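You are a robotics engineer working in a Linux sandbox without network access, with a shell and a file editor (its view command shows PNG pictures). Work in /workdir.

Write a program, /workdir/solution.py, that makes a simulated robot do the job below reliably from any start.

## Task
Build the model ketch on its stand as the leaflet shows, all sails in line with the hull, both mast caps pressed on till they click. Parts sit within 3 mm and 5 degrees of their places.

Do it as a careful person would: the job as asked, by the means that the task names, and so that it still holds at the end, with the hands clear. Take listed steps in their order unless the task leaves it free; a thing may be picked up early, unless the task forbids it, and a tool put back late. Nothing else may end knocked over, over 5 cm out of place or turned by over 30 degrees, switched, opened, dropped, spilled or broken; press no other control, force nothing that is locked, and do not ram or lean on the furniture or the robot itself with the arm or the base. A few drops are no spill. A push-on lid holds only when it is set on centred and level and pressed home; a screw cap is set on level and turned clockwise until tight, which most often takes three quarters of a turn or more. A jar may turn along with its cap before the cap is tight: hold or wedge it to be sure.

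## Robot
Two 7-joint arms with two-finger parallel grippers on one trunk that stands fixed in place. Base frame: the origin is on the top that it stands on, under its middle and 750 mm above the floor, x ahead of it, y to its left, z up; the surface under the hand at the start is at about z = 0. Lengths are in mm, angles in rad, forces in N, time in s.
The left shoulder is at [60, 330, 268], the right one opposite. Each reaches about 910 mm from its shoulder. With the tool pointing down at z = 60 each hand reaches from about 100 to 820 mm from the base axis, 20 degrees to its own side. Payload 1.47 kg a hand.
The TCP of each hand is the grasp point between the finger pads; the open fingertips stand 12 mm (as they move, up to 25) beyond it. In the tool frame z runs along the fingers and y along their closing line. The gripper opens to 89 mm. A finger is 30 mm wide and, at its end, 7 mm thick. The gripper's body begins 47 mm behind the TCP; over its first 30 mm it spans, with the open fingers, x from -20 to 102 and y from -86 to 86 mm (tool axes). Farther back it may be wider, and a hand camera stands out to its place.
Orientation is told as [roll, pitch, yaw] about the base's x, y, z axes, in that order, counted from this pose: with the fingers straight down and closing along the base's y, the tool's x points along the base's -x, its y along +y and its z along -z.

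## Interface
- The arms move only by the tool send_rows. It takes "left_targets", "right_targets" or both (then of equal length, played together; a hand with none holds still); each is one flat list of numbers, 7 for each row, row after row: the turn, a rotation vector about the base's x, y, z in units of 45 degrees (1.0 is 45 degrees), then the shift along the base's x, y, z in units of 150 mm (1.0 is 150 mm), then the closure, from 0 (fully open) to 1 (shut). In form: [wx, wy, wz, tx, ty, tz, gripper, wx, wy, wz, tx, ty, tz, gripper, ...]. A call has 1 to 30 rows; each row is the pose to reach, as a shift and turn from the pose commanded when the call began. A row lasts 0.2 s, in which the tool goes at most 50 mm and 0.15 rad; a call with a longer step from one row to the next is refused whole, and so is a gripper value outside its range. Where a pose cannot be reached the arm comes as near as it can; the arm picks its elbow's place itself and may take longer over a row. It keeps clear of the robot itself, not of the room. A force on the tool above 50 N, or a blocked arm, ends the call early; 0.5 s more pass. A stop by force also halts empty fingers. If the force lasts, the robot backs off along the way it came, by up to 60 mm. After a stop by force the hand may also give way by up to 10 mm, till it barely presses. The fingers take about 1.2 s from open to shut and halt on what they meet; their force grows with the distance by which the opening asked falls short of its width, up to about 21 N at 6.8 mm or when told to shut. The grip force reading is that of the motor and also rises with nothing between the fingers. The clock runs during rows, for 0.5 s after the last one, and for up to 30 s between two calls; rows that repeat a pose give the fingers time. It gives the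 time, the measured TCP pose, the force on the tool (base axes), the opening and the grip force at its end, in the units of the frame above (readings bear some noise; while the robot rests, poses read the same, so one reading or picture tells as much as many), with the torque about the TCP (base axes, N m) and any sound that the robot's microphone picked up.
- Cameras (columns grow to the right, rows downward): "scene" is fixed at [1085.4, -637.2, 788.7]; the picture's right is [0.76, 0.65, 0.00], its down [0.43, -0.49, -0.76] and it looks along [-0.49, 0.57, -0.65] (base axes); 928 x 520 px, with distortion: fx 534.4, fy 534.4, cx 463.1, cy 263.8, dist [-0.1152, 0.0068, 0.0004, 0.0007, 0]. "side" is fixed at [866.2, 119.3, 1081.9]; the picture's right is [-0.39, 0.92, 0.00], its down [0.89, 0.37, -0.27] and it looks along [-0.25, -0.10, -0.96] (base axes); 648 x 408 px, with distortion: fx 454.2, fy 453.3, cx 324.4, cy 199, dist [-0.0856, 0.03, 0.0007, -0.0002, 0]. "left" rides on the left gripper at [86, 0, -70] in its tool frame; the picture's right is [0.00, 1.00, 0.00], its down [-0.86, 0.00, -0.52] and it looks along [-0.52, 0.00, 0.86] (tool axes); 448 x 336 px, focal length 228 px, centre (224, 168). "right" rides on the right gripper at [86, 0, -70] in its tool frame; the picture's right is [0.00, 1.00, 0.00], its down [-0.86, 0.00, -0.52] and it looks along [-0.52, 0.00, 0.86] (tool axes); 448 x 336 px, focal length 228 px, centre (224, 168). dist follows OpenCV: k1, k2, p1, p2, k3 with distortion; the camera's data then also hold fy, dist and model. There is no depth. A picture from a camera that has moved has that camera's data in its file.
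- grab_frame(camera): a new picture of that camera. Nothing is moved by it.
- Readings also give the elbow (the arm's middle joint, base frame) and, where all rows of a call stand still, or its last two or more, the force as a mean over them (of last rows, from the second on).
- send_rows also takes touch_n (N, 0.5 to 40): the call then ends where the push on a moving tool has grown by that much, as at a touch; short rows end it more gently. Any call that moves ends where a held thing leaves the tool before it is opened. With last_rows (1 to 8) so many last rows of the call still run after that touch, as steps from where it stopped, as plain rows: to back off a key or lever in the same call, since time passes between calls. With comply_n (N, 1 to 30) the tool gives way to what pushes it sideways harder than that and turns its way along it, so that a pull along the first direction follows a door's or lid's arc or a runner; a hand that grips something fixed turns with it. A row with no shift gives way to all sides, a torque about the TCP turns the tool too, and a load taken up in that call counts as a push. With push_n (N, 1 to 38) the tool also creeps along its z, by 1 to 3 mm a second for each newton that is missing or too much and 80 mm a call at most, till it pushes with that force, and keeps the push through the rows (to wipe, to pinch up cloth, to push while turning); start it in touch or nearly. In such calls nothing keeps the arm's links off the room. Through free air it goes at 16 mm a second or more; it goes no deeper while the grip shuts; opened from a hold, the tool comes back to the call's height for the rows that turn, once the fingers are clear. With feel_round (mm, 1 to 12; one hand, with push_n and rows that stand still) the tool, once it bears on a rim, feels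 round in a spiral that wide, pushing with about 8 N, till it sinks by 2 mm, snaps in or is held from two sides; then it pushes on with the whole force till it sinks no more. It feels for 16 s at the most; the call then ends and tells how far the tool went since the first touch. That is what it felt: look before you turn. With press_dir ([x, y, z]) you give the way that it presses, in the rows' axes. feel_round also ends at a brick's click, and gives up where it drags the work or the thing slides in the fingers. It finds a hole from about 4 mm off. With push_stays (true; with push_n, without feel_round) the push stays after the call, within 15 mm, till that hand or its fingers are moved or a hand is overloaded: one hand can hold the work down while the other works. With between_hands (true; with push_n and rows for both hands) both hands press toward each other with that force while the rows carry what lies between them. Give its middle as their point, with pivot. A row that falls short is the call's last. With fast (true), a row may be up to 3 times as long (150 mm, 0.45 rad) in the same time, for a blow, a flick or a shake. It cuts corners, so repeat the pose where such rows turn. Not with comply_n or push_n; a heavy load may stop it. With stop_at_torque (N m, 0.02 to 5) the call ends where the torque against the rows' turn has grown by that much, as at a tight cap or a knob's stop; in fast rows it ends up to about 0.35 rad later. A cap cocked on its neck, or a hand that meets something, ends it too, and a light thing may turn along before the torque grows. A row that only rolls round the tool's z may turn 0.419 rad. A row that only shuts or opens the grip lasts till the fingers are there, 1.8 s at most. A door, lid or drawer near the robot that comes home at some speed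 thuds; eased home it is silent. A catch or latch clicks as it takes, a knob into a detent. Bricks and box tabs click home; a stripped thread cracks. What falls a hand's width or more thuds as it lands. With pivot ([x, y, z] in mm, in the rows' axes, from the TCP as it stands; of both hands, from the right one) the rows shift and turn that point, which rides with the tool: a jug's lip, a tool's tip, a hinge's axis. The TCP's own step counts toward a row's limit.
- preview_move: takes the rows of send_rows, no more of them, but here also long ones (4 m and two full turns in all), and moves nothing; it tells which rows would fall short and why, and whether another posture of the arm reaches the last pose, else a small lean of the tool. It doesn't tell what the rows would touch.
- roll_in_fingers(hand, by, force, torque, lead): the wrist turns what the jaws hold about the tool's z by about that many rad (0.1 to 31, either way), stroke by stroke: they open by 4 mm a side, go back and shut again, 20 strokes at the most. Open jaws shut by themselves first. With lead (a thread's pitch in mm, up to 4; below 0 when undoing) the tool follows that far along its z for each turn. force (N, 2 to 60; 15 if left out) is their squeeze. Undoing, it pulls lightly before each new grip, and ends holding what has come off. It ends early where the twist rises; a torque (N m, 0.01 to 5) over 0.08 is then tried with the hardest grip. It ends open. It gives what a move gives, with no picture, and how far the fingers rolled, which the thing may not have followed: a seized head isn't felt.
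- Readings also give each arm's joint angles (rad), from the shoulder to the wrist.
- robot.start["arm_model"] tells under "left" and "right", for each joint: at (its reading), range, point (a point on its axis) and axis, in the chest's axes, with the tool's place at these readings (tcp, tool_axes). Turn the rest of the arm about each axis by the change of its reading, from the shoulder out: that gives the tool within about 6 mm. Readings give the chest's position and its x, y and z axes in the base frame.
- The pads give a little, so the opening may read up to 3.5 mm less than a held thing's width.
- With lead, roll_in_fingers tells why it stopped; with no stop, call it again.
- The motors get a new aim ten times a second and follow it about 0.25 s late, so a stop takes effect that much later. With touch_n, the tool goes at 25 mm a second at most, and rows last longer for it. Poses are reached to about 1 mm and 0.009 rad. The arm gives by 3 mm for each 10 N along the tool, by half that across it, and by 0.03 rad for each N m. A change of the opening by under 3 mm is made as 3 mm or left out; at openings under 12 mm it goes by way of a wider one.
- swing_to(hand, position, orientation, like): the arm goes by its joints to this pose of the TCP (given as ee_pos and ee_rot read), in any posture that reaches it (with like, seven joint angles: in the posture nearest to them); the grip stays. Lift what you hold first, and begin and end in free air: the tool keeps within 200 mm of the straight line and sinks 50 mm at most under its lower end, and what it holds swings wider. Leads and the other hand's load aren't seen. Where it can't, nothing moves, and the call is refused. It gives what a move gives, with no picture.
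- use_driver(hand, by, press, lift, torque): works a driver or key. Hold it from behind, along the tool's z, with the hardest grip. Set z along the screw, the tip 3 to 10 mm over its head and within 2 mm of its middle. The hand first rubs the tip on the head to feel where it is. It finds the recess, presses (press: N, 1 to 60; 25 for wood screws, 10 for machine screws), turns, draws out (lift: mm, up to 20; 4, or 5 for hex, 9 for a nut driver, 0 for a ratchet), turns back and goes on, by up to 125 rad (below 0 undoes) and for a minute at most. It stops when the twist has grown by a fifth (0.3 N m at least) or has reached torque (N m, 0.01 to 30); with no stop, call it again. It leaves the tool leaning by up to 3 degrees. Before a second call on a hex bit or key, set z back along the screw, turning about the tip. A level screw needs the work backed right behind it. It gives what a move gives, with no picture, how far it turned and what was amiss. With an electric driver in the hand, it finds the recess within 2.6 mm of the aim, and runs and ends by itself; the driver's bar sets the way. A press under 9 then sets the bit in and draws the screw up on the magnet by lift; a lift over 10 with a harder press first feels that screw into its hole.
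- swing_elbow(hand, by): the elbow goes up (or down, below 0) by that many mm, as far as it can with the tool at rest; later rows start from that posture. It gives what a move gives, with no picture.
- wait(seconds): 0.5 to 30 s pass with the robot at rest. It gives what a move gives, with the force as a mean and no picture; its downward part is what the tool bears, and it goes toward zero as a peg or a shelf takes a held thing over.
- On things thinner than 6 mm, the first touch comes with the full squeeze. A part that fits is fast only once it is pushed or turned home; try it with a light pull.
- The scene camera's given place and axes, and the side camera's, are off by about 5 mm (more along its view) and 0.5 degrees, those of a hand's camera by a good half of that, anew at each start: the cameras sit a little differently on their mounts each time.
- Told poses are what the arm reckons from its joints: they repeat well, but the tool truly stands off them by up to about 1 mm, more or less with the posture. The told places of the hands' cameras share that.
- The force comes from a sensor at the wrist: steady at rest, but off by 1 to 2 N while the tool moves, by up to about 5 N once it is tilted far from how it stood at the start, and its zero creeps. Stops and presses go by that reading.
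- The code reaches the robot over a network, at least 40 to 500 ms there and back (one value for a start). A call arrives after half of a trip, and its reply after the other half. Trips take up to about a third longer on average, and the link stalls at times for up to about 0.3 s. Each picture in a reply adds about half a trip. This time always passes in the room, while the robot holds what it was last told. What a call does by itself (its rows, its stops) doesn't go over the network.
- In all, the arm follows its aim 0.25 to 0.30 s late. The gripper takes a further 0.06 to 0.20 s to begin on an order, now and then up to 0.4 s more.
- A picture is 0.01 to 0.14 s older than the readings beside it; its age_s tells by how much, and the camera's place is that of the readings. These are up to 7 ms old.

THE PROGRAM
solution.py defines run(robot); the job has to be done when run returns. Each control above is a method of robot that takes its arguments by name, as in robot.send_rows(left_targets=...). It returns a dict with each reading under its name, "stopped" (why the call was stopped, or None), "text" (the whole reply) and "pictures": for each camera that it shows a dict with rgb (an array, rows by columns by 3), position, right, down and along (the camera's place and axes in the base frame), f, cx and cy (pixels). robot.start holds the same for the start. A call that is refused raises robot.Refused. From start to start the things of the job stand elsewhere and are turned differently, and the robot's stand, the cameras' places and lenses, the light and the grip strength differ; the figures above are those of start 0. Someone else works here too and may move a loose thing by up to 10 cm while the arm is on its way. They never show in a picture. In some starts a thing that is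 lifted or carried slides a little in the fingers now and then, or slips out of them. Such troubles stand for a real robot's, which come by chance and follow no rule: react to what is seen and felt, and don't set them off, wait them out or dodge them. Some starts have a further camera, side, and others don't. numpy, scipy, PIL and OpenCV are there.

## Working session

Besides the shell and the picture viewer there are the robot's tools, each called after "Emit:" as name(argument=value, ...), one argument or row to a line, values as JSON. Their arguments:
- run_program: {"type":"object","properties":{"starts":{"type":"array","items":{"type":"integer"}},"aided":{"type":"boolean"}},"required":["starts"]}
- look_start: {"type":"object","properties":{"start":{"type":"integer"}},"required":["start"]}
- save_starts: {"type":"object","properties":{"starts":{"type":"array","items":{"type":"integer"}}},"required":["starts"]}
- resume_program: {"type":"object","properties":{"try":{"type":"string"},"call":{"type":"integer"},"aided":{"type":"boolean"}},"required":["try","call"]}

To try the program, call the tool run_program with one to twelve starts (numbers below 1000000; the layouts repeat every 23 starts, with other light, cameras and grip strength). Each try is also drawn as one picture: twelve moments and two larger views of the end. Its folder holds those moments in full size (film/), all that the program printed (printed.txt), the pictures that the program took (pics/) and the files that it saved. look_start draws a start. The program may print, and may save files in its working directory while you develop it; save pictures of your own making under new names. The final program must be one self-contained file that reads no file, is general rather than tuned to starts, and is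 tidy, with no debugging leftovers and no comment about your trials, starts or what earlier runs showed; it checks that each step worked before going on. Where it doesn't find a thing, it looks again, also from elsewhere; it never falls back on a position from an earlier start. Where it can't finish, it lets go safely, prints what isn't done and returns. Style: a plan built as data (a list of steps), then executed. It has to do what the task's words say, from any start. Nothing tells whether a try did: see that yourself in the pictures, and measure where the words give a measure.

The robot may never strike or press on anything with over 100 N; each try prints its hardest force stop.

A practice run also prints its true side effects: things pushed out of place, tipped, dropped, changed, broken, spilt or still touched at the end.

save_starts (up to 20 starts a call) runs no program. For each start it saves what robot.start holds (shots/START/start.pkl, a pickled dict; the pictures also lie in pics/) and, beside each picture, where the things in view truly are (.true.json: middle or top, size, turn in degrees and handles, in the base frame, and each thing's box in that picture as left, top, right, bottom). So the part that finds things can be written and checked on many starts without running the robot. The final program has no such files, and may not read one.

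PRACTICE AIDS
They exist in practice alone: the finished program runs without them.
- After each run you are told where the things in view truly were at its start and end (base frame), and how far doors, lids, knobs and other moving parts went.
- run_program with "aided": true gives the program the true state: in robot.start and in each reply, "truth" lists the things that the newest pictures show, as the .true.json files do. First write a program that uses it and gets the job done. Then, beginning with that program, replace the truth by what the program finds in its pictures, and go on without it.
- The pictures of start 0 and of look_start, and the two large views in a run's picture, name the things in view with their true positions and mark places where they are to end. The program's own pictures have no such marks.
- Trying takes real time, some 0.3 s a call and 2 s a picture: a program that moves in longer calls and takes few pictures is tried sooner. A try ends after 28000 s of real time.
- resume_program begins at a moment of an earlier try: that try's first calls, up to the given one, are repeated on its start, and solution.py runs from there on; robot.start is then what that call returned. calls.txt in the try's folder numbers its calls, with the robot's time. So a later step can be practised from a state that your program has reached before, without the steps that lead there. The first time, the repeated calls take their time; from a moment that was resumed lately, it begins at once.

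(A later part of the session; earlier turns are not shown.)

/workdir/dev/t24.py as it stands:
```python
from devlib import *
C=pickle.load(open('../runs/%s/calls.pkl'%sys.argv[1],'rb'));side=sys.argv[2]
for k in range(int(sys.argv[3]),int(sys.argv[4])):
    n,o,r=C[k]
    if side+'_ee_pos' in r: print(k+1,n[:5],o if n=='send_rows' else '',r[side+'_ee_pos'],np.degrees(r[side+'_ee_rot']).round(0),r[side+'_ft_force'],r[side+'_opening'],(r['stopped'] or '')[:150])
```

Emit:
run_program(
  starts=[0,3,6,8,2,11],
  aided=true,
)

```text
start 0: the program ran to its end; ended at 3442 s after 2137 calls; force stops 0; side effects: none; picture: runs/029_start0/film.png
truly, at the start (base frame, mm): red lower hull middle [675.0, -280.0, 28.0], turned 90.0 degrees; blue upper hull middle [706.0, 162.0, 34.0], turned 100.0 degrees; rudder middle [600.0, -402.0, 49.0], turned 90.0 degrees; bowsprit middle [600.0, 259.0, 25.0], turned -90.0 degrees; deck cabin middle [590.0, -490.0, 15.0], turned 164.0 degrees; lifebuoy middle [646.0, -59.0, 15.0], turned -24.0 degrees; water cask middle [595.0, -200.0, 21.0], turned -97.0 degrees; dinghy middle [542.0, 157.0, 19.0], turned -85.0 degrees; fore hatch middle [581.0, -249.0, 18.0], turned 116.0 degrees; long mast middle [525.0, 345.0, 109.0], turned 90.0 degrees; short mast middle [525.0, -445.0, 71.0], turned 90.0 degrees; large sail middle [410.0, -346.0, 75.0], turned 90.0 degrees; topsail middle [410.0, 306.0, 42.0], turned 90.0 degrees; small sail middle [495.0, -349.0, 63.0], turned 90.0 degrees; foresail middle [490.0, 238.0, 84.0], turned 90.0 degrees; mast cap middle [708.0, -43.0, 18.0], turned -34.0 degrees
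truly, at the end (base frame, mm): red lower hull middle [500.0, -59.0, 58.0], turned 90.0 degrees; blue upper hull middle [500.0, -59.0, 88.0], turned 90.0 degrees; rudder middle [501.0, -210.0, 78.0], turned 90.0 degrees; bowsprit middle [499.0, 103.0, 91.0], turned -114.0 degrees; deck cabin middle [500.0, -126.0, 101.0], turned -90.0 degrees; lifebuoy middle [499.0, -127.0, 111.0], turned 145.0 degrees; water cask middle [500.0, -93.0, 97.0], turned -109.0 degrees; dinghy middle [500.0, -51.0, 95.0], turned -90.0 degrees; fore hatch middle [500.0, 12.0, 94.0], turned -89.0 degrees; long mast middle [500.0, -17.0, 185.0], turned 103.0 degrees; short mast middle [500.0, -161.0, 147.0], turned 90.0 degrees; large sail middle [501.0, -77.0, 174.0], turned 91.0 degrees; topsail middle [500.0, -57.0, 236.0], turned 91.0 degrees; small sail middle [499.0, -199.0, 162.0], turned 89.0 degrees; foresail middle [499.0, 72.0, 160.0], turned 90.0 degrees; mast cap middle [500.0, -162.0, 204.0], turned -104.0 degrees
[2415 t2102 c1345 v229] SETBACK no free way
[2722 t2463 c1555 v262] SETBACK the small sail does not stay in line
[2852 t2620 c1648 v276] SETBACK the small sail does not stay in line
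[2974 t2776 c1741 v290] SETBACK the small sail does not stay in line
[3103 t2933 c1835 v304] SETBACK the small sail does not stay in line
[3231 t3091 c1930 v318] SETBACK the small sail does not stay in line
[3361 t3250 c2024 v332] SETBACK the small sail does not stay in line
[3488 t3405 c2117 v346] SETBACK the small sail does not stay in line
Stopped: the small sail does not stay in line. Not done: trim small sail

start 3: the program ran to its end; ended at 2062 s after 1550 calls; force stops 0; side effects: none; picture: runs/029_start3/film.png
truly, at the start (base frame, mm): red lower hull middle [725.0, -380.0, 28.0], turned 90.0 degrees; blue upper hull middle [760.0, 197.0, 34.0], turned 88.0 degrees; rudder middle [650.0, -502.0, 49.0], turned 90.0 degrees; bowsprit middle [650.0, 159.0, 25.0], turned -92.0 degrees; deck cabin middle [604.0, -370.0, 25.0], turned -78.0 degrees; lifebuoy middle [722.0, -202.0, 15.0], turned 163.0 degrees; water cask middle [756.0, -64.0, 21.0], turned 1.0 degrees; dinghy middle [761.0, -136.0, 19.0], turned 165.0 degrees; fore hatch middle [675.0, -154.0, 18.0], turned -110.0 degrees; long mast middle [575.0, 245.0, 109.0], turned 90.0 degrees; short mast middle [575.0, -545.0, 71.0], turned 90.0 degrees; large sail middle [460.0, -446.0, 75.0], turned 90.0 degrees; topsail middle [460.0, 206.0, 42.0], turned 90.0 degrees; small sail middle [545.0, -449.0, 63.0], turned 90.0 degrees; foresail middle [540.0, 138.0, 84.0], turned 90.0 degrees; mast cap middle [689.0, 51.0, 18.0], turned -27.0 degrees
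truly, at the end (base frame, mm): red lower hull middle [550.0, -159.0, 58.0], turned 90.0 degrees; blue upper hull middle [550.0, -159.0, 88.0], turned 90.0 degrees; rudder middle [550.0, -310.0, 78.0], turned 90.0 degrees; bowsprit middle [549.0, 3.0, 91.0], turned -141.0 degrees; deck cabin middle [550.0, -227.0, 101.0], turned -90.0 degrees; lifebuoy middle [551.0, -227.0, 111.0], turned 18.0 degrees; water cask middle [550.0, -194.0, 97.0], turned -100.0 degrees; dinghy middle [550.0, -152.0, 95.0], turned -90.0 degrees; fore hatch middle [550.0, -89.0, 94.0], turned 91.0 degrees; long mast middle [549.0, -117.0, 184.0], turned 78.0 degrees; short mast middle [550.0, -261.0, 147.0], turned 89.0 degrees; large sail middle [549.0, -178.0, 175.0], turned 90.0 degrees; topsail middle [550.0, -157.0, 236.0], turned 91.0 degrees; small sail middle [551.0, -300.0, 162.0], turned 91.0 degrees; foresail middle [549.0, -28.0, 160.0], turned 90.0 degrees; mast cap middle [550.0, -262.0, 204.0], turned -171.0 degrees
[1661 t1398 c1093 v193] SETBACK the foresail does not sit right
[2072 t1750 c1361 v228] SETBACK no free way
[2108 t1785 c1379 v231] SETBACK no free way
[2139 t1819 c1397 v234] SETBACK no free way
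[2172 t1854 c1415 v237] SETBACK no free way
[2205 t1888 c1433 v240] SETBACK no free way
The ketch is built.

start 6: the program ran to its end; ended at 2092 s after 1528 calls; force stops 0; side effects: none; picture: runs/029_start6/film.png
truly, at the start (base frame, mm): red lower hull middle [625.0, -330.0, 28.0], turned 90.0 degrees; blue upper hull middle [659.0, 64.0, 34.0], turned -89.0 degrees; rudder middle [550.0, -452.0, 49.0], turned 90.0 degrees; bowsprit middle [550.0, 209.0, 25.0], turned -87.0 degrees; deck cabin middle [437.0, -512.0, 25.0], turned 92.0 degrees; lifebuoy middle [481.0, -263.0, 15.0], turned 64.0 degrees; water cask middle [694.0, -272.0, 8.0], turned -92.0 degrees; dinghy middle [684.0, -155.0, 15.0], turned 1.0 degrees; fore hatch middle [538.0, -120.0, 18.0], turned -167.0 degrees; long mast middle [475.0, 295.0, 109.0], turned 90.0 degrees; short mast middle [475.0, -495.0, 71.0], turned 90.0 degrees; large sail middle [360.0, -396.0, 75.0], turned 90.0 degrees; topsail middle [360.0, 256.0, 42.0], turned 90.0 degrees; small sail middle [445.0, -399.0, 63.0], turned 90.0 degrees; foresail middle [440.0, 188.0, 84.0], turned 90.0 degrees; mast cap middle [571.0, -50.0, 18.0], turned 148.0 degrees
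truly, at the end (base frame, mm): red lower hull middle [450.0, -109.0, 58.0], turned 90.0 degrees; blue upper hull middle [450.0, -109.0, 88.0], turned 90.0 degrees; rudder middle [450.0, -260.0, 78.0], turned 90.0 degrees; bowsprit middle [449.0, 53.0, 91.0], turned -89.0 degrees; deck cabin middle [450.0, -176.0, 101.0], turned -90.0 degrees; lifebuoy middle [450.0, -176.0, 111.0], turned -4.0 degrees; water cask middle [450.0, -143.0, 97.0], turned 170.0 degrees; dinghy middle [450.0, -101.0, 95.0], turned 89.0 degrees; fore hatch middle [450.0, -38.0, 94.0], turned 90.0 degrees; long mast middle [450.0, -67.0, 185.0], turned 90.0 degrees; short mast middle [450.0, -211.0, 147.0], turned 95.0 degrees; large sail middle [449.0, -127.0, 175.0], turned 89.0 degrees; topsail middle [450.0, -107.0, 236.0], turned 91.0 degrees; small sail middle [450.0, -249.0, 162.0], turned 89.0 degrees; foresail middle [450.0, 22.0, 160.0], turned 90.0 degrees; mast cap middle [450.0, -212.0, 204.0], turned 140.0 degrees
The ketch is built.

start 8: the program ran to its end; ended at 1266 s after 862 calls; force stops 0; side effects: none; picture: runs/029_start8/film.png
truly, at the start (base frame, mm): red lower hull middle [625.0, -330.0, 28.0], turned 90.0 degrees; blue upper hull middle [683.0, 77.0, 31.0], turned -92.0 degrees; rudder middle [550.0, -452.0, 49.0], turned 90.0 degrees; bowsprit middle [550.0, 209.0, 25.0], turned -75.0 degrees; deck cabin middle [527.0, -306.0, 25.0], turned -30.0 degrees; lifebuoy middle [644.0, -146.0, 15.0], turned -29.0 degrees; water cask middle [484.0, -243.0, 21.0], turned -105.0 degrees; dinghy middle [596.0, 120.0, 19.0], turned 56.0 degrees; fore hatch middle [474.0, 63.0, 18.0], turned 113.0 degrees; long mast middle [475.0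, 295.0, 109.0], turned 90.0 degrees; short mast middle [475.0, -495.0, 71.0], turned 90.0 degrees; large sail middle [360.0, -396.0, 75.0], turned 90.0 degrees; topsail middle [360.0, 256.0, 42.0], turned 90.0 degrees; small sail middle [445.0, -399.0, 63.0], turned 90.0 degrees; foresail middle [440.0, 188.0, 84.0], turned 90.0 degrees; mast cap middle [540.0, -208.0, 18.0], turned -34.0 degrees
truly, at the end (base frame, mm): red lower hull middle [483.0, -118.0, 55.0], turned 95.0 degrees; blue upper hull middle [483.0, -120.0, 85.0], turned 95.0 degrees; rudder middle [497.0, -269.0, 62.0], turned 95.0 degrees; bowsprit middle [468.0, 40.0, 102.0], turned 101.0 degrees; deck cabin middle [527.0, -306.0, 25.0], turned -30.0 degrees; lifebuoy middle [644.0, -146.0, 15.0], turned -29.0 degrees; water cask middle [487.0, -155.0, 90.0], turned -83.0 degrees; dinghy middle [596.0, 120.0, 19.0], turned 56.0 degrees; fore hatch middle [426.0, -54.0, 22.0], turned -21.0 degrees; long mast middle [475.0, 295.0, 109.0], turned 90.0 degrees; short mast middle [475.0, -495.0, 71.0], turned 90.0 degrees; large sail middle [360.0, -397.0, 75.0], turned 90.0 degrees; topsail middle [360.0, 256.0, 41.0], turned 90.0 degrees; small sail middle [445.0, -399.0, 62.0], turned 90.0 degrees; foresail middle [440.0, 189.0, 84.0], turned 90.0 degrees; mast cap middle [540.0, -208.0, 18.0], turned -34.0 degrees
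[963 t690 c467 v81] SETBACK stopped on the way: stopped in row 6 (left hand): the held thing left the tool; th
[1086 t794 c547 v94] SETBACK the hatch does not sit right
[1383 t1153 c793 v142] SETBACK the hatch is nowhere to be seen
Stopped: dev: no more searching. Not done: fit hatch, fit dinghy, fit cabin, fit lifebuoy, fit short mast, fit long mast, fit smal

start 2: the program ran to its end; ended at 2890 s after 1711 calls; force stops 0; side effects: none; picture: runs/029_start2/film.png
truly, at the start (base frame, mm): red lower hull middle [675.0, -380.0, 28.0], turned 90.0 degrees; blue upper hull middle [713.0, 96.0, 34.0], turned -90.0 degrees; rudder middle [600.0, -502.0, 49.0], turned 90.0 degrees; bowsprit middle [600.0, 159.0, 25.0], turned -89.0 degrees; deck cabin middle [547.0, -444.0, 25.0], turned 115.0 degrees; lifebuoy middle [558.0, -351.0, 15.0], turned -149.0 degrees; water cask middle [599.0, 18.0, 21.0], turned -69.0 degrees; dinghy middle [551.0, -22.0, 19.0], turned -78.0 degrees; fore hatch middle [628.0, -69.0, 18.0], turned 2.0 degrees; long mast middle [525.0, 245.0, 109.0], turned 90.0 degrees; short mast middle [525.0, -545.0, 71.0], turned 90.0 degrees; large sail middle [410.0, -446.0, 75.0], turned 90.0 degrees; topsail middle [410.0, 206.0, 42.0], turned 90.0 degrees; small sail middle [495.0, -449.0, 63.0], turned 90.0 degrees; foresail middle [490.0, 138.0, 84.0], turned 90.0 degrees; mast cap middle [598.0, 269.0, 18.0], turned 29.0 degrees
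truly, at the end (base frame, mm): red lower hull middle [500.0, -157.0, 58.0], turned 90.0 degrees; blue upper hull middle [500.0, -156.0, 88.0], turned 91.0 degrees; rudder middle [501.0, -307.0, 78.0], turned 91.0 degrees; bowsprit middle [499.0, 6.0, 91.0], turned -143.0 degrees; deck cabin middle [501.0, -224.0, 101.0], turned 91.0 degrees; lifebuoy middle [500.0, -224.0, 111.0], turned -71.0 degrees; water cask middle [500.0, -191.0, 97.0], turned -128.0 degrees; dinghy middle [500.0, -149.0, 95.0], turned -89.0 degrees; fore hatch middle [500.0, -86.0, 94.0], turned 0.0 degrees; long mast middle [500.0, -114.0, 185.0], turned 65.0 degrees; short mast middle [501.0, -258.0, 147.0], turned 88.0 degrees; large sail middle [507.0, -174.0, 174.0], turned 97.0 degrees; topsail middle [505.0, -154.0, 236.0], turned 99.0 degrees; small sail middle [494.0, -296.0, 162.0], turned 80.0 degrees; foresail middle [502.0, -25.0, 160.0], turned 91.0 degrees; mast cap middle [500.0, -260.0, 205.0], turned 169.0 degrees
[2527 t2155 c1269 v215] SETBACK the mizzen cap did not click home
[2697 t2272 c1341 v219] SETBACK the mizzen cap did not click home
[2861 t2389 c1411 v223] SETBACK the mizzen cap did not click home
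[3028 t2506 c1481 v227] SETBACK the mizzen cap did not click home
[3194 t2623 c1552 v231] SETBACK the mizzen cap did not click home
[3350 t2733 c1619 v235] SETBACK the mizzen cap did not click home
[3521 t2853 c1692 v239] SETBACK the mizzen cap did not click home
Stopped: the mizzen cap did not click home. Not done: press mizzen cap, fit main cap, press main cap, check rudder, check bowsprit

start 11: the program ran to its end; ended at 3114 s after 1862 calls; force stops 0; side effects: none; picture: runs/029_start11/film.png
truly, at the start (base frame, mm): red lower hull middle [725.0, -380.0, 28.0], turned 90.0 degrees; blue upper hull middle [725.0, 80.0, 34.0], turned 90.0 degrees; rudder middle [650.0, -502.0, 49.0], turned 90.0 degrees; bowsprit middle [650.0, 159.0, 25.0], turned -83.0 degrees; deck cabin middle [613.0, -358.0, 25.0], turned 134.0 degrees; lifebuoy middle [784.0, -61.0, 4.0], turned -160.0 degrees; water cask middle [667.0, -83.0, 21.0], turned -113.0 degrees; dinghy middle [783.0, -159.0, 14.0], turned 51.0 degrees; fore hatch middle [638.0, 72.0, 18.0], turned -121.0 degrees; long mast middle [575.0, 245.0, 109.0], turned 90.0 degrees; short mast middle [575.0, -545.0, 71.0], turned 90.0 degrees; large sail middle [460.0, -446.0, 75.0], turned 90.0 degrees; topsail middle [460.0, 206.0, 42.0], turned 90.0 degrees; small sail middle [545.0, -449.0, 63.0], turned 90.0 degrees; foresail middle [540.0, 138.0, 84.0], turned 90.0 degrees; mast cap middle [695.0, -143.0, 18.0], turned -135.0 degrees
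truly, at the end (base frame, mm): red lower hull middle [550.0, -159.0, 58.0], turned 90.0 degrees; blue upper hull middle [550.0, -159.0, 88.0], turned 90.0 degrees; rudder middle [549.0, -310.0, 78.0], turned 90.0 degrees; bowsprit middle [550.0, 3.0, 91.0], turned -82.0 degrees; deck cabin middle [549.0, -227.0, 101.0], turned 90.0 degrees; lifebuoy middle [549.0, -227.0, 111.0], turned -89.0 degrees; water cask middle [550.0, -194.0, 97.0], turned -19.0 degrees; dinghy middle [550.0, -152.0, 95.0], turned -90.0 degrees; fore hatch middle [550.0, -89.0, 94.0], turned -90.0 degrees; long mast middle [550.0, -117.0, 185.0], turned 86.0 degrees; short mast middle [549.0, -261.0, 147.0], turned 83.0 degrees; large sail middle [551.0, -178.0, 175.0], turned 91.0 degrees; topsail middle [550.0, -157.0, 236.0], turned 90.0 degrees; small sail middle [548.0, -300.0, 162.0], turned 89.0 degrees; foresail middle [550.0, -28.0, 160.0], turned 90.0 degrees; mast cap middle [550.0, -120.0, 280.0], turned -16.0 degrees
[2409 t2132 c1299 v224] SETBACK the main cap does not sit right
[2504 t2246 c1361 v236] SETBACK no grasp serves for the main cap
[3115 t2835 c1698 v286] SETBACK the large sail does not stay in line
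[3229 t2979 c1785 v300] SETBACK the large sail does not stay in line
The ketch is built.
```

```bash
cd /workdir
ls runs | tail -8; grep -n -E "trim|reach in|error (small|large|top)|SETBACK" runs/029_start0/log.txt | sed -n '8,60p' | cut -c1-150
```

```text
028_start6
028_start8
029_start0
029_start11
029_start2
029_start3
029_start6
029_start8
472:[2562 t2275 c1444 v245]     error large sail [1.1 0.4 0.6] 0.9 [ 0.2 -0.9  1. ]
473:[2562 t2275 c1444 v245] == trim topsail
475:[2577 t2292 c1455 v247]     error topsail [ 0.1 -0.1  2. ] 1.6 [-0.1 -1.6  2.2]
476:[2577 t2292 c1455 v247]     reach in right 0.0 tilt 1
477:[2592 t2309 c1463 v247]     trimmed 5.5 [-0.2  0.3  0.2]
479:[2611 t2328 c1477 v250]     error topsail [-0.  0.  2.] 1.3 [ 0.3 -1.2  0.6]
480:[2611 t2328 c1477 v250] == trim small sail
482:[2622 t2342 c1485 v252]     error small sail [ 0.3 -0.   0.4] 0.7 [ 0.6 -0.2 -1.7]
483:[2622 t2342 c1485 v252]     reach in right 0.0 tilt 2
484:[2638 t2365 c1494 v252]     trimmed 5.5 [-0.4  0.3  0.1]
486:[2654 t2380 c1505 v255]     error small sail [0.3 0.1 0.1] 0.6 [ 0.6 -0.2 -1.5]
487:[2654 t2380 c1505 v255]     reach in right 0.0 tilt 2
488:[2668 t2396 c1513 v255]     trimmed 6.9 [-0.2  0.2  0. ]
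490:[2681 t2411 c1524 v258]     error small sail [0.1 0.  0.2] 0.6 [ 0.6 -0.1 -1.5]
491:[2681 t2411 c1524 v258]     reach in right 0.0 tilt 2
492:[2691 t2427 c1532 v258]     trimmed 5.5 [-0.3  0.2 -0.1]
494:[2704 t2442 c1543 v261]     error small sail [-0.   0.1 -0.1] 0.7 [ 0.7 -0.  -1.5]
495:[2704 t2442 c1543 v261]     reach in right 0.0 tilt 2
496:[2717 t2458 c1551 v261]     trimmed 5.3 [-0.2  0.4  0. ]
497:[2722 t2463 c1555 v262] SETBACK the small sail does not stay in line
500:[2753 t2502 c1577 v266]     error small sail [ 0.4 -0.1  0.6] 0.8 [ 0.7 -0.4 -1.5]
501:[2754 t2502 c1577 v266]     reach in right 0.0 tilt 2
502:[2769 t2523 c1587 v266]     trimmed 6.0 [-0.2  0.3 -0.2]
504:[2785 t2537 c1598 v269]     error small sail [0.3 0.1 0.2] 0.7 [ 0.6 -0.2 -1.5]
505:[2785 t2537 c1598 v269]     reach in right 0.0 tilt 2
506:[2796 t2554 c1606 v269]     trimmed 5.3 [-0.1  0.2 -0.2]
508:[2809 t2568 c1617 v272]     error small sail [ 0.3 -0.   0.4] 0.7 [ 0.6 -0.3 -1.5]
509:[2809 t2568 c1617 v272]     reach in right 0.0 tilt 2
510:[2820 t2584 c1625 v272]     trimmed 6.9 [ 0.  -0.1 -0.1]
512:[2836 t2599 c1636 v275]     error small sail [0.3 0.2 0.4] 0.7 [ 0.7 -0.3 -1.6]
513:[2836 t2599 c1636 v275]     reach in right 0.0 tilt 2
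514:[2849 t2615 c1644 v275]     trimmed 5.3 [-0.1  0.2 -0.1]
515:[2852 t2620 c1648 v276] SETBACK the small sail does not stay in line
518:[2883 t2659 c1670 v280]     error small sail [ 0.3 -0.1  0.5] 0.9 [ 0.7 -0.5 -1.4]
519:[2883 t2659 c1670 v280]     reach in right 0.0 tilt 2
520:[2898 t2679 c1680 v280]     trimmed 5.3 [-0.2  0.   0. ]
522:[2910 t2694 c1691 v283]     error small sail [0.2 0.2 0. ] 0.6 [ 0.6 -0.1 -1.6]
523:[2910 t2694 c1691 v283]     reach in right 0.0 tilt 2
524:[2920 t2710 c1699 v283]     trimmed 5.5 [ 0.   0.  -0.1]
526:[2935 t2725 c1710 v286]     error small sail [0.2 0.3 0. ] 0.7 [ 0.6 -0.2 -1.6]
527:[2935 t2725 c1710 v286]     reach in right 0.0 tilt 2
528:[2948 t2741 c1718 v286]     trimmed 6.4 [-0.1  0.1 -0.2]
530:[2960 t2756 c1729 v289]     error small sail [0.4 0.3 0.1] 0.7 [ 0.7 -0.3 -1.5]
531:[2960 t2756 c1729 v289]     reach in right 0.0 tilt 2
532:[2970 t2771 c1737 v289]     trimmed 5.5 [0. 0. 0.]
533:[2974 t2776 c1741 v290] SETBACK the small sail does not stay in line
536:[3013 t2820 c1766 v294]     error small sail [ 0.2 -0.   0.4] 0.6 [ 0.6 -0.2 -1.6]
537:[3013 t2820 c1766 v294]     reach in right 0.0 tilt 2
538:[3023 t2836 c1774 v294]     trimmed 6.9 [0.2 0.2 0. ]
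540:[3035 t2851 c1785 v297]     error small sail [0.1 0.1 0.1] 0.6 [ 0.6 -0.1 -1.5]
541:[3035 t2851 c1785 v297]     reach in right 0.0 tilt 2
542:[3048 t2867 c1793 v297]     trimmed 5.3 [0.2 0.2 0. ]
544:[3064 t2882 c1804 v300]     error small sail [0.2 0.2 0.4] 0.7 [ 0.7 -0.1 -1.5]
```

View /workdir/runs/029_start6/film.png

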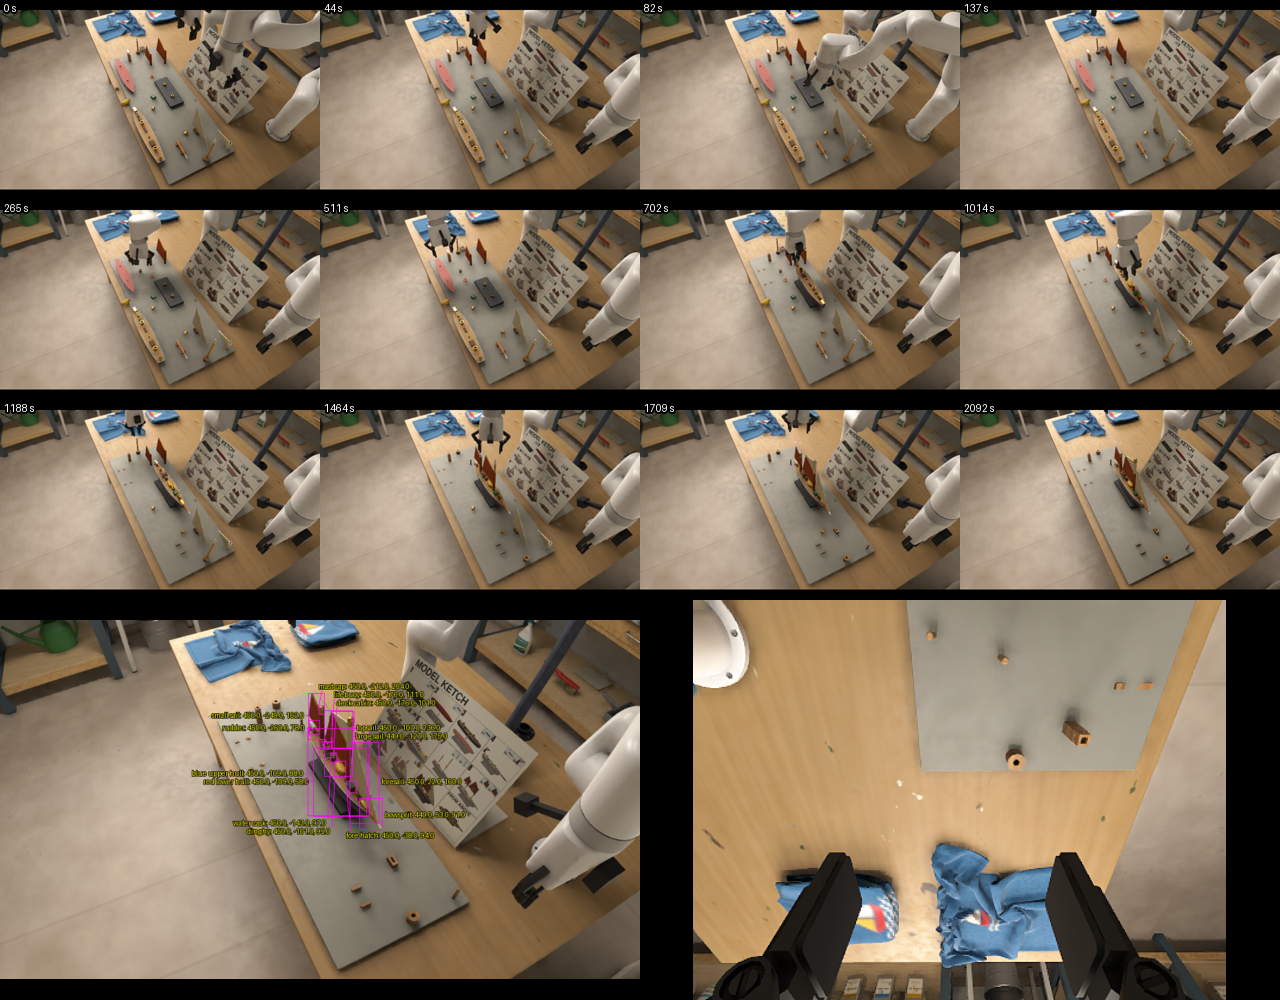

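```bash
cd /workdir; awk '/== fit mizzen cap/{f=1} f' runs/029_start2/log.txt | head -75 | cut -c1-150
```

```text
[2250 t1953 c1142 v202] == fit mizzen cap
[2280 t1986 c1161 v204]     lead 0.59 0.33
[2280 t1986 c1161 v204]   examined mizzen cap ground 2 views 0.52 (0.59) at [597.6 269.7  18.2] hd 27.9 tilt 89.9 TRUE [597.0, 269.0, 17.0] 28.0 90
[2283 t1986 c1161 v204]   take mizzen cap left cost 14.4 tilt 33 grasp [19.  0. 18.] z [-0.87 -0.   -0.5 ] x [ 0.5   0.   -0.87] open 33.1
[2293 t2002 c1167 v205]     hover 0.52 at [597.6 270.2  18.2] hd 27.7 tilt 89.9 TRUE [597.0, 269.0, 17.0] 28.0 90
[2303 t2010 c1172 v206]     gripped 14.8 force [ 2.1 -1.6  0.8]
[2313 t2015 c1177 v208]     held [0.43 0.31] gain [0.02 0.03]  opening 14.8 moved [ 0.1 -0.  -0.1] [-0.1  0.3  0.1] force [ 1.5 -1.3  0.3]
[2339 t2035 c1186 v209]     held [0.31 0.31] gain [0.   0.01]  opening 14.8 moved [ 0.1 -0.  -0.1] [ 0.   0.3 -0.1] force [ 1.5 -1.6  0.2]
[2339 t2035 c1186 v209]     seat 0.28 0.28 0.00  moved [-0.5  0.6  0.3] [-0.3 -0.3 -0. ]
[2344 t2040 c1190 v210]     held [0.35 0.32] gain [ 0.03 -0.06]  opening 14.8 moved [ 0.1  0.  -0.1] [ 0.   0.3 -0.1] force [ 1.3 -1.1 -0.1]
[2344 t2040 c1190 v210]     seat 0.40 0.33 0.33  moved [-0.5  0.1  0.6] [-0.1 -0.2  0. ]
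[2348 t2044 c1193 v211]     held [0.32 0.32] gain [0.01 0.01]  opening 14.8 moved [ 0.1  0.  -0.1] [ 0.   0.4 -0.1] force [ 2. -1.  0.]
[2349 t2044 c1193 v211]     seat 0.38 0.22 0.21  moved [-0.1 -0.   0.2] [ 0.  -0.1  0. ]
[2365 t2056 c1202 v211]       left -1.4 against 1.0 across [-0.2  0.  -0. ] aside [0. 0. 0.] None
[2369 t2057 c1203 v211]       left -1.7 against 3.0 across [-0.3  0.1  0. ] aside [0. 0. 0.] None
[2369 t2057 c1203 v211]     fed True short -1.7 rel [-0.6 -0.1  0.9]
[2375 t2059 c1205 v211]    HEARD snap
[2389 t2076 c1215 v213]   examined mizzen cap seat 2 views 0.51 (0.54) at [ 500.3 -263.3  205.2] hd 165.1 tilt 1.6 TRUE [500.0, -263.0, 205.0] 173.0 1
[2389 t2076 c1215 v213]     error mizzen cap [-0.5 -0.4  0. ] 0.3 [-0.2 -0.2 75. ]
[2389 t2076 c1215 v213] == press mizzen cap
[2389 t2076 c1215 v213]     reach in right 0.1 tilt 15
[2402 t2095 c1223 v213]       press [ 0.2  0.3 -0.7] push [ 0.   0.2 -0.5] None
[2405 t2096 c1224 v213]       press [ 0.3  0.2 -0.8] push [ 0.1  0.2 -1.7] None
[2407 t2097 c1225 v213]       press [ 0.6  0.1 -1.2] push [ 0.1  0.4 -3.5] None
[2410 t2098 c1226 v213]       press [ 0.3  1.1 -1.5] push [ 0.1  0.4 -3.5] None
[2413 t2100 c1227 v213]       press [ 1.2  1.  -1.8] push [ 0.   0.4 -4.7] None
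[2416 t2101 c1228 v213]       press [ 1.2  1.  -2. ] push [ 0.1  0.6 -4.7] None
[2420 t2102 c1229 v213]       press [ 1.5  0.8 -2.7] push [-0.1  0.8 -5.6] None
[2423 t2103 c1230 v213]       press [ 1.4  1.6 -3.4] push [ 0.   1.1 -6.3] None
[2427 t2105 c1231 v213]       press [ 1.6  2.1 -3.5] push [ 0.   1.7 -7.8] None
[2430 t2106 c1232 v213]       press [ 1.8  2.1 -3.7] push [ 0.   1.6 -8.1] None
[2433 t2107 c1233 v213]       press [ 2.   1.7 -3.7] push [ 0.   2.  -9.1] None
[2437 t2108 c1234 v213]       press [ 2.   2.1 -3.9] push [  0.    2.4 -10.6] None
[2439 t2109 c1235 v213]       press [ 2.4  2.2 -4.1] push [  0.1   2.9 -12. ] None
[2441 t2110 c1236 v213]       press [ 2.6  2.6 -4.2] push [  0.    2.8 -12.3] None
[2444 t2112 c1237 v213]       press [ 2.4  2.8 -4.2] push [ -0.1   3.3 -13.6] None
[2447 t2113 c1238 v213]       press [ 3.2  3.2 -4.2] push [ -0.2   3.7 -15.3] None
[2450 t2114 c1239 v213]       press [ 3.4  2.9 -4.4] push [  0.    3.9 -16.4] None
[2453 t2115 c1240 v213]       press [ 3.5  3.6 -4.4] push [  0.    4.3 -17.8] None
[2456 t2116 c1241 v213]       press [ 4.   3.7 -4.4] push [ -0.1   5.  -19.4] None
[2459 t2117 c1242 v213]       press [ 4.1  3.3 -4.5] push [  0.    4.6 -18.9] None
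[2461 t2119 c1243 v213]       press [ 4.3  3.8 -4.5] push [  0.    5.2 -20.8] None
[2465 t2120 c1244 v213]       press [ 5.4  4.3 -4.6] push [  0.2   5.5 -22. ] None
[2469 t2121 c1245 v213]       press [ 5.2  3.9 -4.7] push [  0.    5.6 -23.5] None
[2472 t2122 c1246 v213]       press [ 5.6  4.2 -4.8] push [  0.2   6.2 -24.9] None
[2475 t2124 c1247 v213]       press [ 6.3  3.9 -4.6] push [  0.1   6.4 -26.1] None
[2479 t2125 c1248 v213]       press [ 6.4  4.2 -4.7] push [  0.    6.9 -27.4] None
[2482 t2126 c1249 v213]       press [ 6.4  4.2 -4.7] push [  0.1   6.8 -27.5] None
[2485 t2127 c1250 v213]       press [ 6.9  5.3 -4.5] push [ -0.2   7.3 -29.2] None
[2488 t2128 c1251 v213]       ease [ 4.2  3.6 -4.9] push [  0.2   6.2 -25.8]
[2492 t2129 c1252 v213]       ease [ 1.9  3.3 -4.5] push [  0.1   4.7 -20.8]
[2495 t2131 c1253 v213]       ease [ 0.8  2.8 -4.5] push [  0.1   4.  -17.7]
[2498 t2132 c1254 v213]       ease [-0.4  2.3 -4.5] push [  0.    2.9 -13.5]
[2501 t2133 c1255 v213]       ease [-1.8  2.  -4. ] push [ 0.1  1.9 -9.5]
[2503 t2134 c1256 v213]       ease [-1.6  1.2 -3.5] push [ 0.   1.1 -6.1]
[2506 t2136 c1257 v213]       ease [-2.5  0.7 -2.6] push [ 0.   0.6 -3.6]
[2509 t2137 c1258 v213]       ease [-2.3  0.6 -0.9] push [ 0.2  0.1 -1.6]
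[2527 t2155 c1269 v215]   examined mizzen cap seat 2 views 0.49 (0.51) at [ 500.7 -262.   205.7] hd 165.1 tilt 1.0 TRUE [501.0, -262.0, 205.0] 173.0 1
[2527 t2155 c1269 v215]     error mizzen cap [ 0.  -0.6  0. ] 0.8 [ 0.   0.8 75.1]
[2527 t2155 c1269 v215] SETBACK the mizzen cap did not click home
[2552 t2181 c1283 v217]   review 0.52 [0.5 0. ]
[2552 t2181 c1283 v217]     reach in right 0.1 tilt 15
[2574 t2212 c1294 v217]       press [ 0.1 -0.2 -0.9] push [-0.2  0.1 -0.7] None
[2577 t2213 c1295 v217]       press [ 0.1 -0.  -1. ] push [-0.1  0.  -2. ] None
[2581 t2214 c1296 v217]       press [ 0.1  0.8 -1.7] push [-0.1  0.2 -3.6] None
[2584 t2215 c1297 v217]       press [ 0.1  0.6 -1.8] push [-0.1  0.2 -3.6] None
[2587 t2216 c1298 v217]       press [ 0.1  1.8 -2.2] push [-0.1  0.5 -4.4] None
[2590 t2218 c1299 v217]       press [ 0.6  1.5 -2.8] push [-0.2  0.6 -5.2] None
[2593 t2219 c1300 v217]       press [ 0.9  2.  -3.3] push [-0.2  0.8 -6.5] None
[2596 t2220 c1301 v217]       press [ 1.   1.9 -3.4] push [-0.3  1.  -6.5] None
[2600 t2221 c1302 v217]       press [ 0.7  1.8 -3.7] push [-0.3  1.2 -8. ] None
[2603 t2222 c1303 v217]       press [ 2.1  1.8 -4.1] push [-0.2  1.4 -9.2] None
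[2606 t2224 c1304 v217]       press [ 1.8  3.1 -3.9] push [ 0.   1.8 -9.7] None
[2610 t2225 c1305 v217]       press [ 2.3  2.8 -4.3] push [ -0.1   1.9 -10.9] None
[2612 t2226 c1306 v217]       press [ 2.2  3.  -4.3] push [ -0.1   2.3 -12. ] None
```

```bash
cd /workdir; awk '/== fit cask/{f=1} f' runs/029_start8/log.txt | head -60 | cut -c1-190
```

```text
[798 t552 c384 v68] == fit cask
[820 t582 c405 v70]     lead 0.59 0.00
[820 t582 c405 v70]   examined cask ground 2 views 0.53 (0.59) at [ 484.  -243.2   20.8] hd -0.2 tilt 0.2 TRUE [484.0, -243.0, 21.0] -105.0 0
[857 t582 c405 v70]   take cask right cost 4.6 tilt 15 grasp [ 9.9  0.  33.5] z [-0.26 -0.   -0.97] x [ 0.97  0.   -0.26] open 34.1
[879 t621 c412 v71]     hover 0.48 at [ 483.9 -243.3   20.8] hd -0.2 tilt 0.2 TRUE [484.0, -243.0, 21.0] -105.0 0
[887 t627 c417 v72]     gripped 16.1 force [-1.  0.  0.]
[892 t631 c422 v74]     held [0.45 0.43] gain [0.01 0.01]  opening 16.1 moved [-0.5  0.  -0.3] [ 0.1  0.4 -0. ] force [-0.9  0.1 -0.1]
[902 t639 c428 v75]     held [0.49 0.43] gain [-0.  0.]  opening 16.1 moved [-0.6  0.  -0.3] [-0.1  0.5  0. ] force [-1.  -0.1  0. ]
[902 t639 c428 v75]     seat 0.65 0.65 0.00  moved [-0.1 -0.1 -0.4] [-0.   0.1 -0. ]
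[905 t641 c431 v76]     held [0.43 0.43] gain [-0.01  0.01]  opening 16.1 moved [-0.6  0.  -0.3] [-0.1  0.5  0. ] force [-0.8  0.4 -0.1]
[905 t641 c431 v76]     seat 0.66 0.65 0.65  moved [-0.1  0.1 -0.1] [ 0.   0.1 -0. ]
[909 t644 c434 v77]     held [0.4  0.43] gain [-0.01  0.01]  opening 16.1 moved [-0.6  0.  -0.3] [-0.1  0.5  0. ] force [-1.   0.1 -0.1]
[909 t644 c434 v77]     seat 0.66 0.65 0.65  moved [-0.  -0.1  0. ] [-0.   0.1 -0. ]
[919 t652 c442 v77]       left -0.3 against 1.3 across [-0.2 -0.1  0. ] aside [0. 0. 0.] None
[922 t653 c443 v77]       left -0.4 against 4.2 across [-0.6 -0.3  0. ] aside [0. 0. 0.] None
[922 t653 c443 v77]     fed True short -0.4 rel [-0.2 -0.7 -0.4]
[933 t662 c452 v79]     seat 0.63 0.61 0.61  moved [ 0.   0.2 -0. ] [-0.  -0.3  0.1]
[933 t662 c452 v79]   examined cask seat 2 views 0.51 (0.55) at [ 449.9 -144.9   96.5] hd 15.1 tilt 0.5 TRUE [450.0, -145.0, 97.0] -91.0 0
[933 t662 c452 v79]     error cask [-0.  -0.3 -0.2] 0.6 [  0.2  -0.6 -74.9]
[933 t662 c452 v79] == fit hatch
[948 t681 c464 v81]     lead 0.61 0.00
[948 t681 c464 v81]   examined hatch ground 2 views 0.61 (0.61) at [474.1  62.8  18.6] hd 22.8 tilt 0.2 TRUE [474.0, 63.0, 18.0] 113.0 0
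[951 t681 c464 v81]   take hatch left cost 9.2 tilt 22 grasp [-3.8  0.  30.2] z [ 0.38  0.   -0.92] x [-0.92  0.   -0.38] open 40.1
[963 t690 c467 v81]    STOPPED stopped in row 6 (left hand): the held thing left the tool; the commanded pose is now the 
[963 t690 c467 v81] SETBACK stopped on the way: stopped in row 6 (left hand): the held thing left the tool; the commanded pose is now the measured one
[978 t712 c479 v83]   review 0.20 [0.9 0.7]
[994 t728 c491 v85]     lead 0.50 0.00
[995 t728 c491 v85]   examined hatch ground 2 views 0.47 (0.50) at [474.4  63.2  18.1] hd 22.1 tilt 0.1 TRUE [474.0, 63.0, 18.0] 113.0 0
[998 t728 c491 v85]   take hatch left cost 11.6 tilt 30 grasp [ 2.3  0.  32. ] z [-0.5   0.   -0.87] x [-0.87  0.    0.5 ] open 40.1
[1013 t743 c500 v86]     hover 0.59 at [474.4  62.9  18.1] hd 22.2 tilt 0.1 TRUE [474.0, 63.0, 18.0] 113.0 0
[1020 t751 c505 v87]     gripped 22.1 force [0.  0.2 0.2]
[1024 t754 c510 v89]     held [0.27 0.54] gain [ 0.02 -0.52]  opening 22.1 moved [ 0.  -0.3 -0.1] [-0.2  0.3 -0.2] force [ 0.  -0.1  0.1]
[1036 t763 c516 v90]     held [0.72 0.45] gain [ 0.03 -0.03]  opening 22.1 moved [ 0.4 -0.3  0.2] [-0.2  1.6 -0.1] force [ 0.2 -0.1  0.1]
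[1036 t763 c516 v90]     seat 0.07 0.07 0.00  moved [0. 0. 0.] [0. 0. 0.]
[1039 t765 c519 v91]     held [0.7  0.45] gain [ 0.01 -0.02]  opening 22.1 moved [ 0.3 -0.3  0.2] [-0.1  1.5 -0.2] force [0. 0. 0.]
[1040 t765 c519 v91]     seat 0.08 0.10 0.10  moved [0. 0. 0.] [0. 0. 0.]
[1043 t768 c522 v92]     held [0.7  0.45] gain [ 0.01 -0.08]  opening 22.1 moved [ 0.3 -0.3  0.2] [-0.1  1.4 -0.2] force [-0.1  0.   0.3]
[1044 t768 c522 v92]     seat 0.08 0.09 0.09  moved [0. 0. 0.] [0. 0. 0.]
[1048 t772 c525 v92]       left 6.9 against 1.7 across [-0.3  0.9 -0. ] aside [0. 0. 0.] None
[1049 t772 c526 v92]       left 5.2 against 3.0 across [-0.7  1.1 -0. ] aside [-0.1  0.3 -0. ] None
[1054 t774 c528 v92]       left 4.8 against 2.2 across [ 0.1 -0.  -0. ] aside [-0.6  1.1 -0. ] None
[1056 t775 c529 v92]       left 3.6 against 3.5 across [-0.8  1.1 -0. ] aside [-0.6  1.1 -0. ] None
[1060 t777 c531 v92]       left 2.7 against 2.3 across [-0.   0.3 -0. ] aside [-1.1  1.8 -0. ] None
[1061 t778 c532 v92]       left 2.2 against 4.7 across [-0.3  2.1 -0. ] aside [-1.1  1.8 -0. ] None
[1065 t780 c534 v92]       left 2.0 against 4.8 across [-0.2  1.8 -0. ] aside [-1.2  2.2 -0. ] None
[1069 t782 c536 v92]       left 1.7 against 4.8 across [-0.5  2.  -0. ] aside [-1.2  2.6 -0. ] None
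[1073 t784 c538 v92]       left 1.8 against 3.5 across [ 0.1  1.  -0. ] aside [-1.3  3.  -0. ] None
[1073 t784 c538 v92]     fed True short 1.8 rel [2.5 0.8 1.8]
[1086 t794 c547 v94]     seat 0.10 0.10 0.10  moved [0. 0. 0.] [0. 0. 0.]
[1086 t794 c547 v94]   examined hatch seat 2 views -0.23 (-0.02) at [449.2 -37.4  95.3] hd 89.9 tilt 1.1 TRUE [426.0, -54.0, 22.0] -21.0 90
[1086 t794 c547 v94] SETBACK the hatch does not sit right
[1101 t811 c558 v96]   review 0.15 [0.1 0.1]
[1112 t824 c567 v98]     seat 0.08 0.09 0.08  moved [0. 0. 0.] [0. 0. 0.]
[1112 t824 c567 v98]   examined hatch seat 2 views -0.17 (0.03) at [449.8 -39.6  93.7] hd 91.3 tilt 0.8 TRUE [426.0, -54.0, 22.0] -21.0 90
[1122 t838 c578 v100]     seat 0.07 0.07 0.07  moved [0. 0. 0.] [0. 0. 0.]
[1122 t838 c578 v100]   examined hatch seat 2 views -0.18 (0.06) at [449.1 -39.7  94.4] hd 90.8 tilt 1.0 TRUE [426.0, -54.0, 22.0] -21.0 90
[1147 t868 c598 v105]   search hatch 5 views [0.1, 0.08, -0.02, -0.03, -0.03, -0.17]
[1203 t937 c647 v116]   search hatch 11 views [0.11, 0.06, 0.06, 0.05, 0.03, 0.0]
[1224 t964 c661 v118]     lead 0.26 0.17
[1224 t964 c661 v118]   examined hatch ground 2 views 0.08 (0.26) at [342.2 308.6   6.6] hd -0.2 tilt 0.1 TRUE [426.0, -54.0, 22.0] -21.0 90
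```

```bash
cd /workdir; grep -n -B7 -A3 -m3 "no free way" runs/029_start3/log.txt | cut -c1-170; echo; grep -n -B7 -A3 -m1 "no free way" runs/029_start0/log.txt | cut -c1-170; cat dev/t28.py; cd dev; python t24.py 029_start2 left 1200 1207
```

```text
432-[2035 t1708 c1337 v225]   examined rudder seat 2 views 0.51 (0.57) at [ 550.6 -310.2   78.5] hd 90.2 tilt 2.4 TRUE [550.0, -310.0, 78.0] 90.0 3
433-[2035 t1708 c1337 v225]     error rudder [-0.5  0.3  1.2] 2.3 [-0.  -2.3 -0.1]
434-[2035 t1708 c1337 v225] == check bowsprit
435-[2057 t1734 c1353 v227]     seat 0.57 0.56 0.56  moved [-0.1  0.2 -0.1] [-0.1 -0.  -0. ]
436-[2057 t1734 c1353 v227]   examined bowsprit seat 2 views 0.49 (0.50) at [548.7   3.2  91.4] hd 90.1 tilt 0.2 TRUE [549.0, 3.0, 91.0] -141.0 90
437-[2057 t1734 c1353 v227]     error bowsprit [ 0.7  0.4 -0. ] 0.3 [ 0.1 -0.1 -0.2]
438-[2057 t1734 c1353 v227] == check cask
439:[2072 t1750 c1361 v228] SETBACK no free way
440-[2092 t1771 c1372 v230]   review 0.41 [0.2 0.1]
441:[2108 t1785 c1379 v231] SETBACK no free way
442-[2123 t1805 c1390 v233]   review 0.40 [0.3 0.1]
443:[2139 t1819 c1397 v234] SETBACK no free way
444-[2158 t1838 c1408 v236]   review 0.41 [0.1 0.1]
445-[2172 t1854 c1415 v237] SETBACK no free way
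446-[2188 t1874 c1426 v239]   review 0.43 [0.2 0. ]

438-[2377 t2054 c1320 v226]   examined rudder seat 2 views 0.52 (0.56) at [ 500.6 -209.5   78.4] hd 90.3 tilt 2.1 TRUE [501.0, -210.0, 78.0] 90.0 3
439-[2377 t2054 c1320 v226]     error rudder [-0.2 -0.2  1. ] 2.0 [-0.  -2.  -0.1]
440-[2377 t2054 c1320 v226] == check bowsprit
441-[2401 t2090 c1339 v228]     seat 0.55 0.56 0.56  moved [ 0.7 -0.  -1.1] [-0.4  0.   0. ]
442-[2401 t2090 c1339 v228]   examined bowsprit seat 2 views 0.45 (0.46) at [499.1 103.8  90.8] hd 90.7 tilt 0.3 TRUE [499.0, 103.0, 91.0] -114.0 90
443-[2401 t2090 c1339 v228]     error bowsprit [ 1.1 -0.5 -0.1] 0.6 [-0.1 -0.5  0.2]
444-[2401 t2090 c1339 v228] == check cask
445:[2415 t2102 c1345 v229] SETBACK no free way
446-[2450 t2146 c1367 v231]   review 0.45 [0.3 0.3]
447-[2466 t2164 c1378 v233]     seat 0.62 0.61 0.61  moved [-0.5  0.1 -0.5] [ 0.2 -0.  -0.1]
448-[2466 t2164 c1378 v233]   examined cask seat 2 views 0.27 (0.38) at [499.6 -93.3  96.5] hd 90.4 tilt 0.3 TRUE [500.0, -93.0, 97.0] -109.0 0
from t15 import *
def setup(run,k):
    job=job_of(run,k);e=job.L[k];arm=job.arms[e['side']=='right'];arm.pose=arm.aim=e['tool'];arm.opening=e['open']
    arm.wind=float(Posture(arm.shoulder,arm.pose).wind)
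    for p in job.parts.values():
        if p.carrier==arm.side: arm.held=p
    return job,arm
def why(job,arm,goal,opening):
    room=job.room(arm)
    def cl(p): return (round(room.hand_clearance(p,opening),1),round(room.clearance(p@arm.held.pose,arm.held.shape),1) if arm.held else 20)
    for p in (arm.pose,goal):
        P=Posture(arm.shoulder,p);print(p[:3,3].round(0),cl(p),'span %.0f bend %.0f roll %.0f wind %.0f'%(P.span,P.bend,P.roll,P.wind),room.arm_clearance(arm.shoulder,p[None]))
    for h in (160,240,320,400):
        a,b=[shift(z=max(0,h-p[2,3]))@p for p in (arm.pose,goal)];last,w,out=arm.pose,arm.wind,[]
        for s in (a,b,goal):
            ps,w=leg(arm.shoulder,last,s,w);last=s;ps=np.array(ps);P=Posture(arm.shoulder,ps)
            out.append((bool(P.possible(8).all()),int(P.span.max()),int(P.bend.min()),int(P.roll.max()),float(min(min(cl(p)) for p in ps)),round(float(room.arm_clearance(arm.shoulder,ps)))))
        print(h,out)
if __name__=='__main__':
    job,arm=setup('027_start19',55);p=arm.held
    for like in likes_of(p.kind):
        pose=shift(z=10)@job.goal(p)@shift(z=13)@inv(p.pose);o=job.beside(arm,pose);print(o is None)
        why(job,arm,shift(z=30)@pose if o is None else o,arm.opening)
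    job,arm=setup('027_start6',132);p=job.parts['cask'];t=job.direct(p);print(t.arm.side,arm.side,t.cost)
    why(job,t.arm,p.pose@t.first@t.grasp@shift(z=-BACK_OFF),80)
1201 send_ {} [481.2, -258.2, 215.7] [  2. -60. -17.] [1.6, -1.1, 0.1] 14.8 
1202 send_ {} [481.4, -257.9, 214.2] [  3. -60. -18.] [1.3, -1.2, 0.9] 14.8 
1203 send_ {} [481.4, -258.2, 213.9] [  3. -61. -18.] [1.2, -1.2, 2.9] 14.8 
1204 send_ {} [481.4, -258.2, 213.9] [  3. -61. -18.] [1.1, -1.1, 2.8] 14.8 
1205 send_ {} [481.7, -257.3, 212.7] [  3. -61. -18.] [1.7, -0.9, -0.2] 23.9 
1206 send_ {} [431.1, -244.5, 242.0] [  3. -61. -18.] [1.5, -1.3, 0.1] 23.9 
1207 send_ {} [430.8, -244.8, 241.9] [  3. -61. -18.] [1.6, -1.3, 0.1] 23.9 
```

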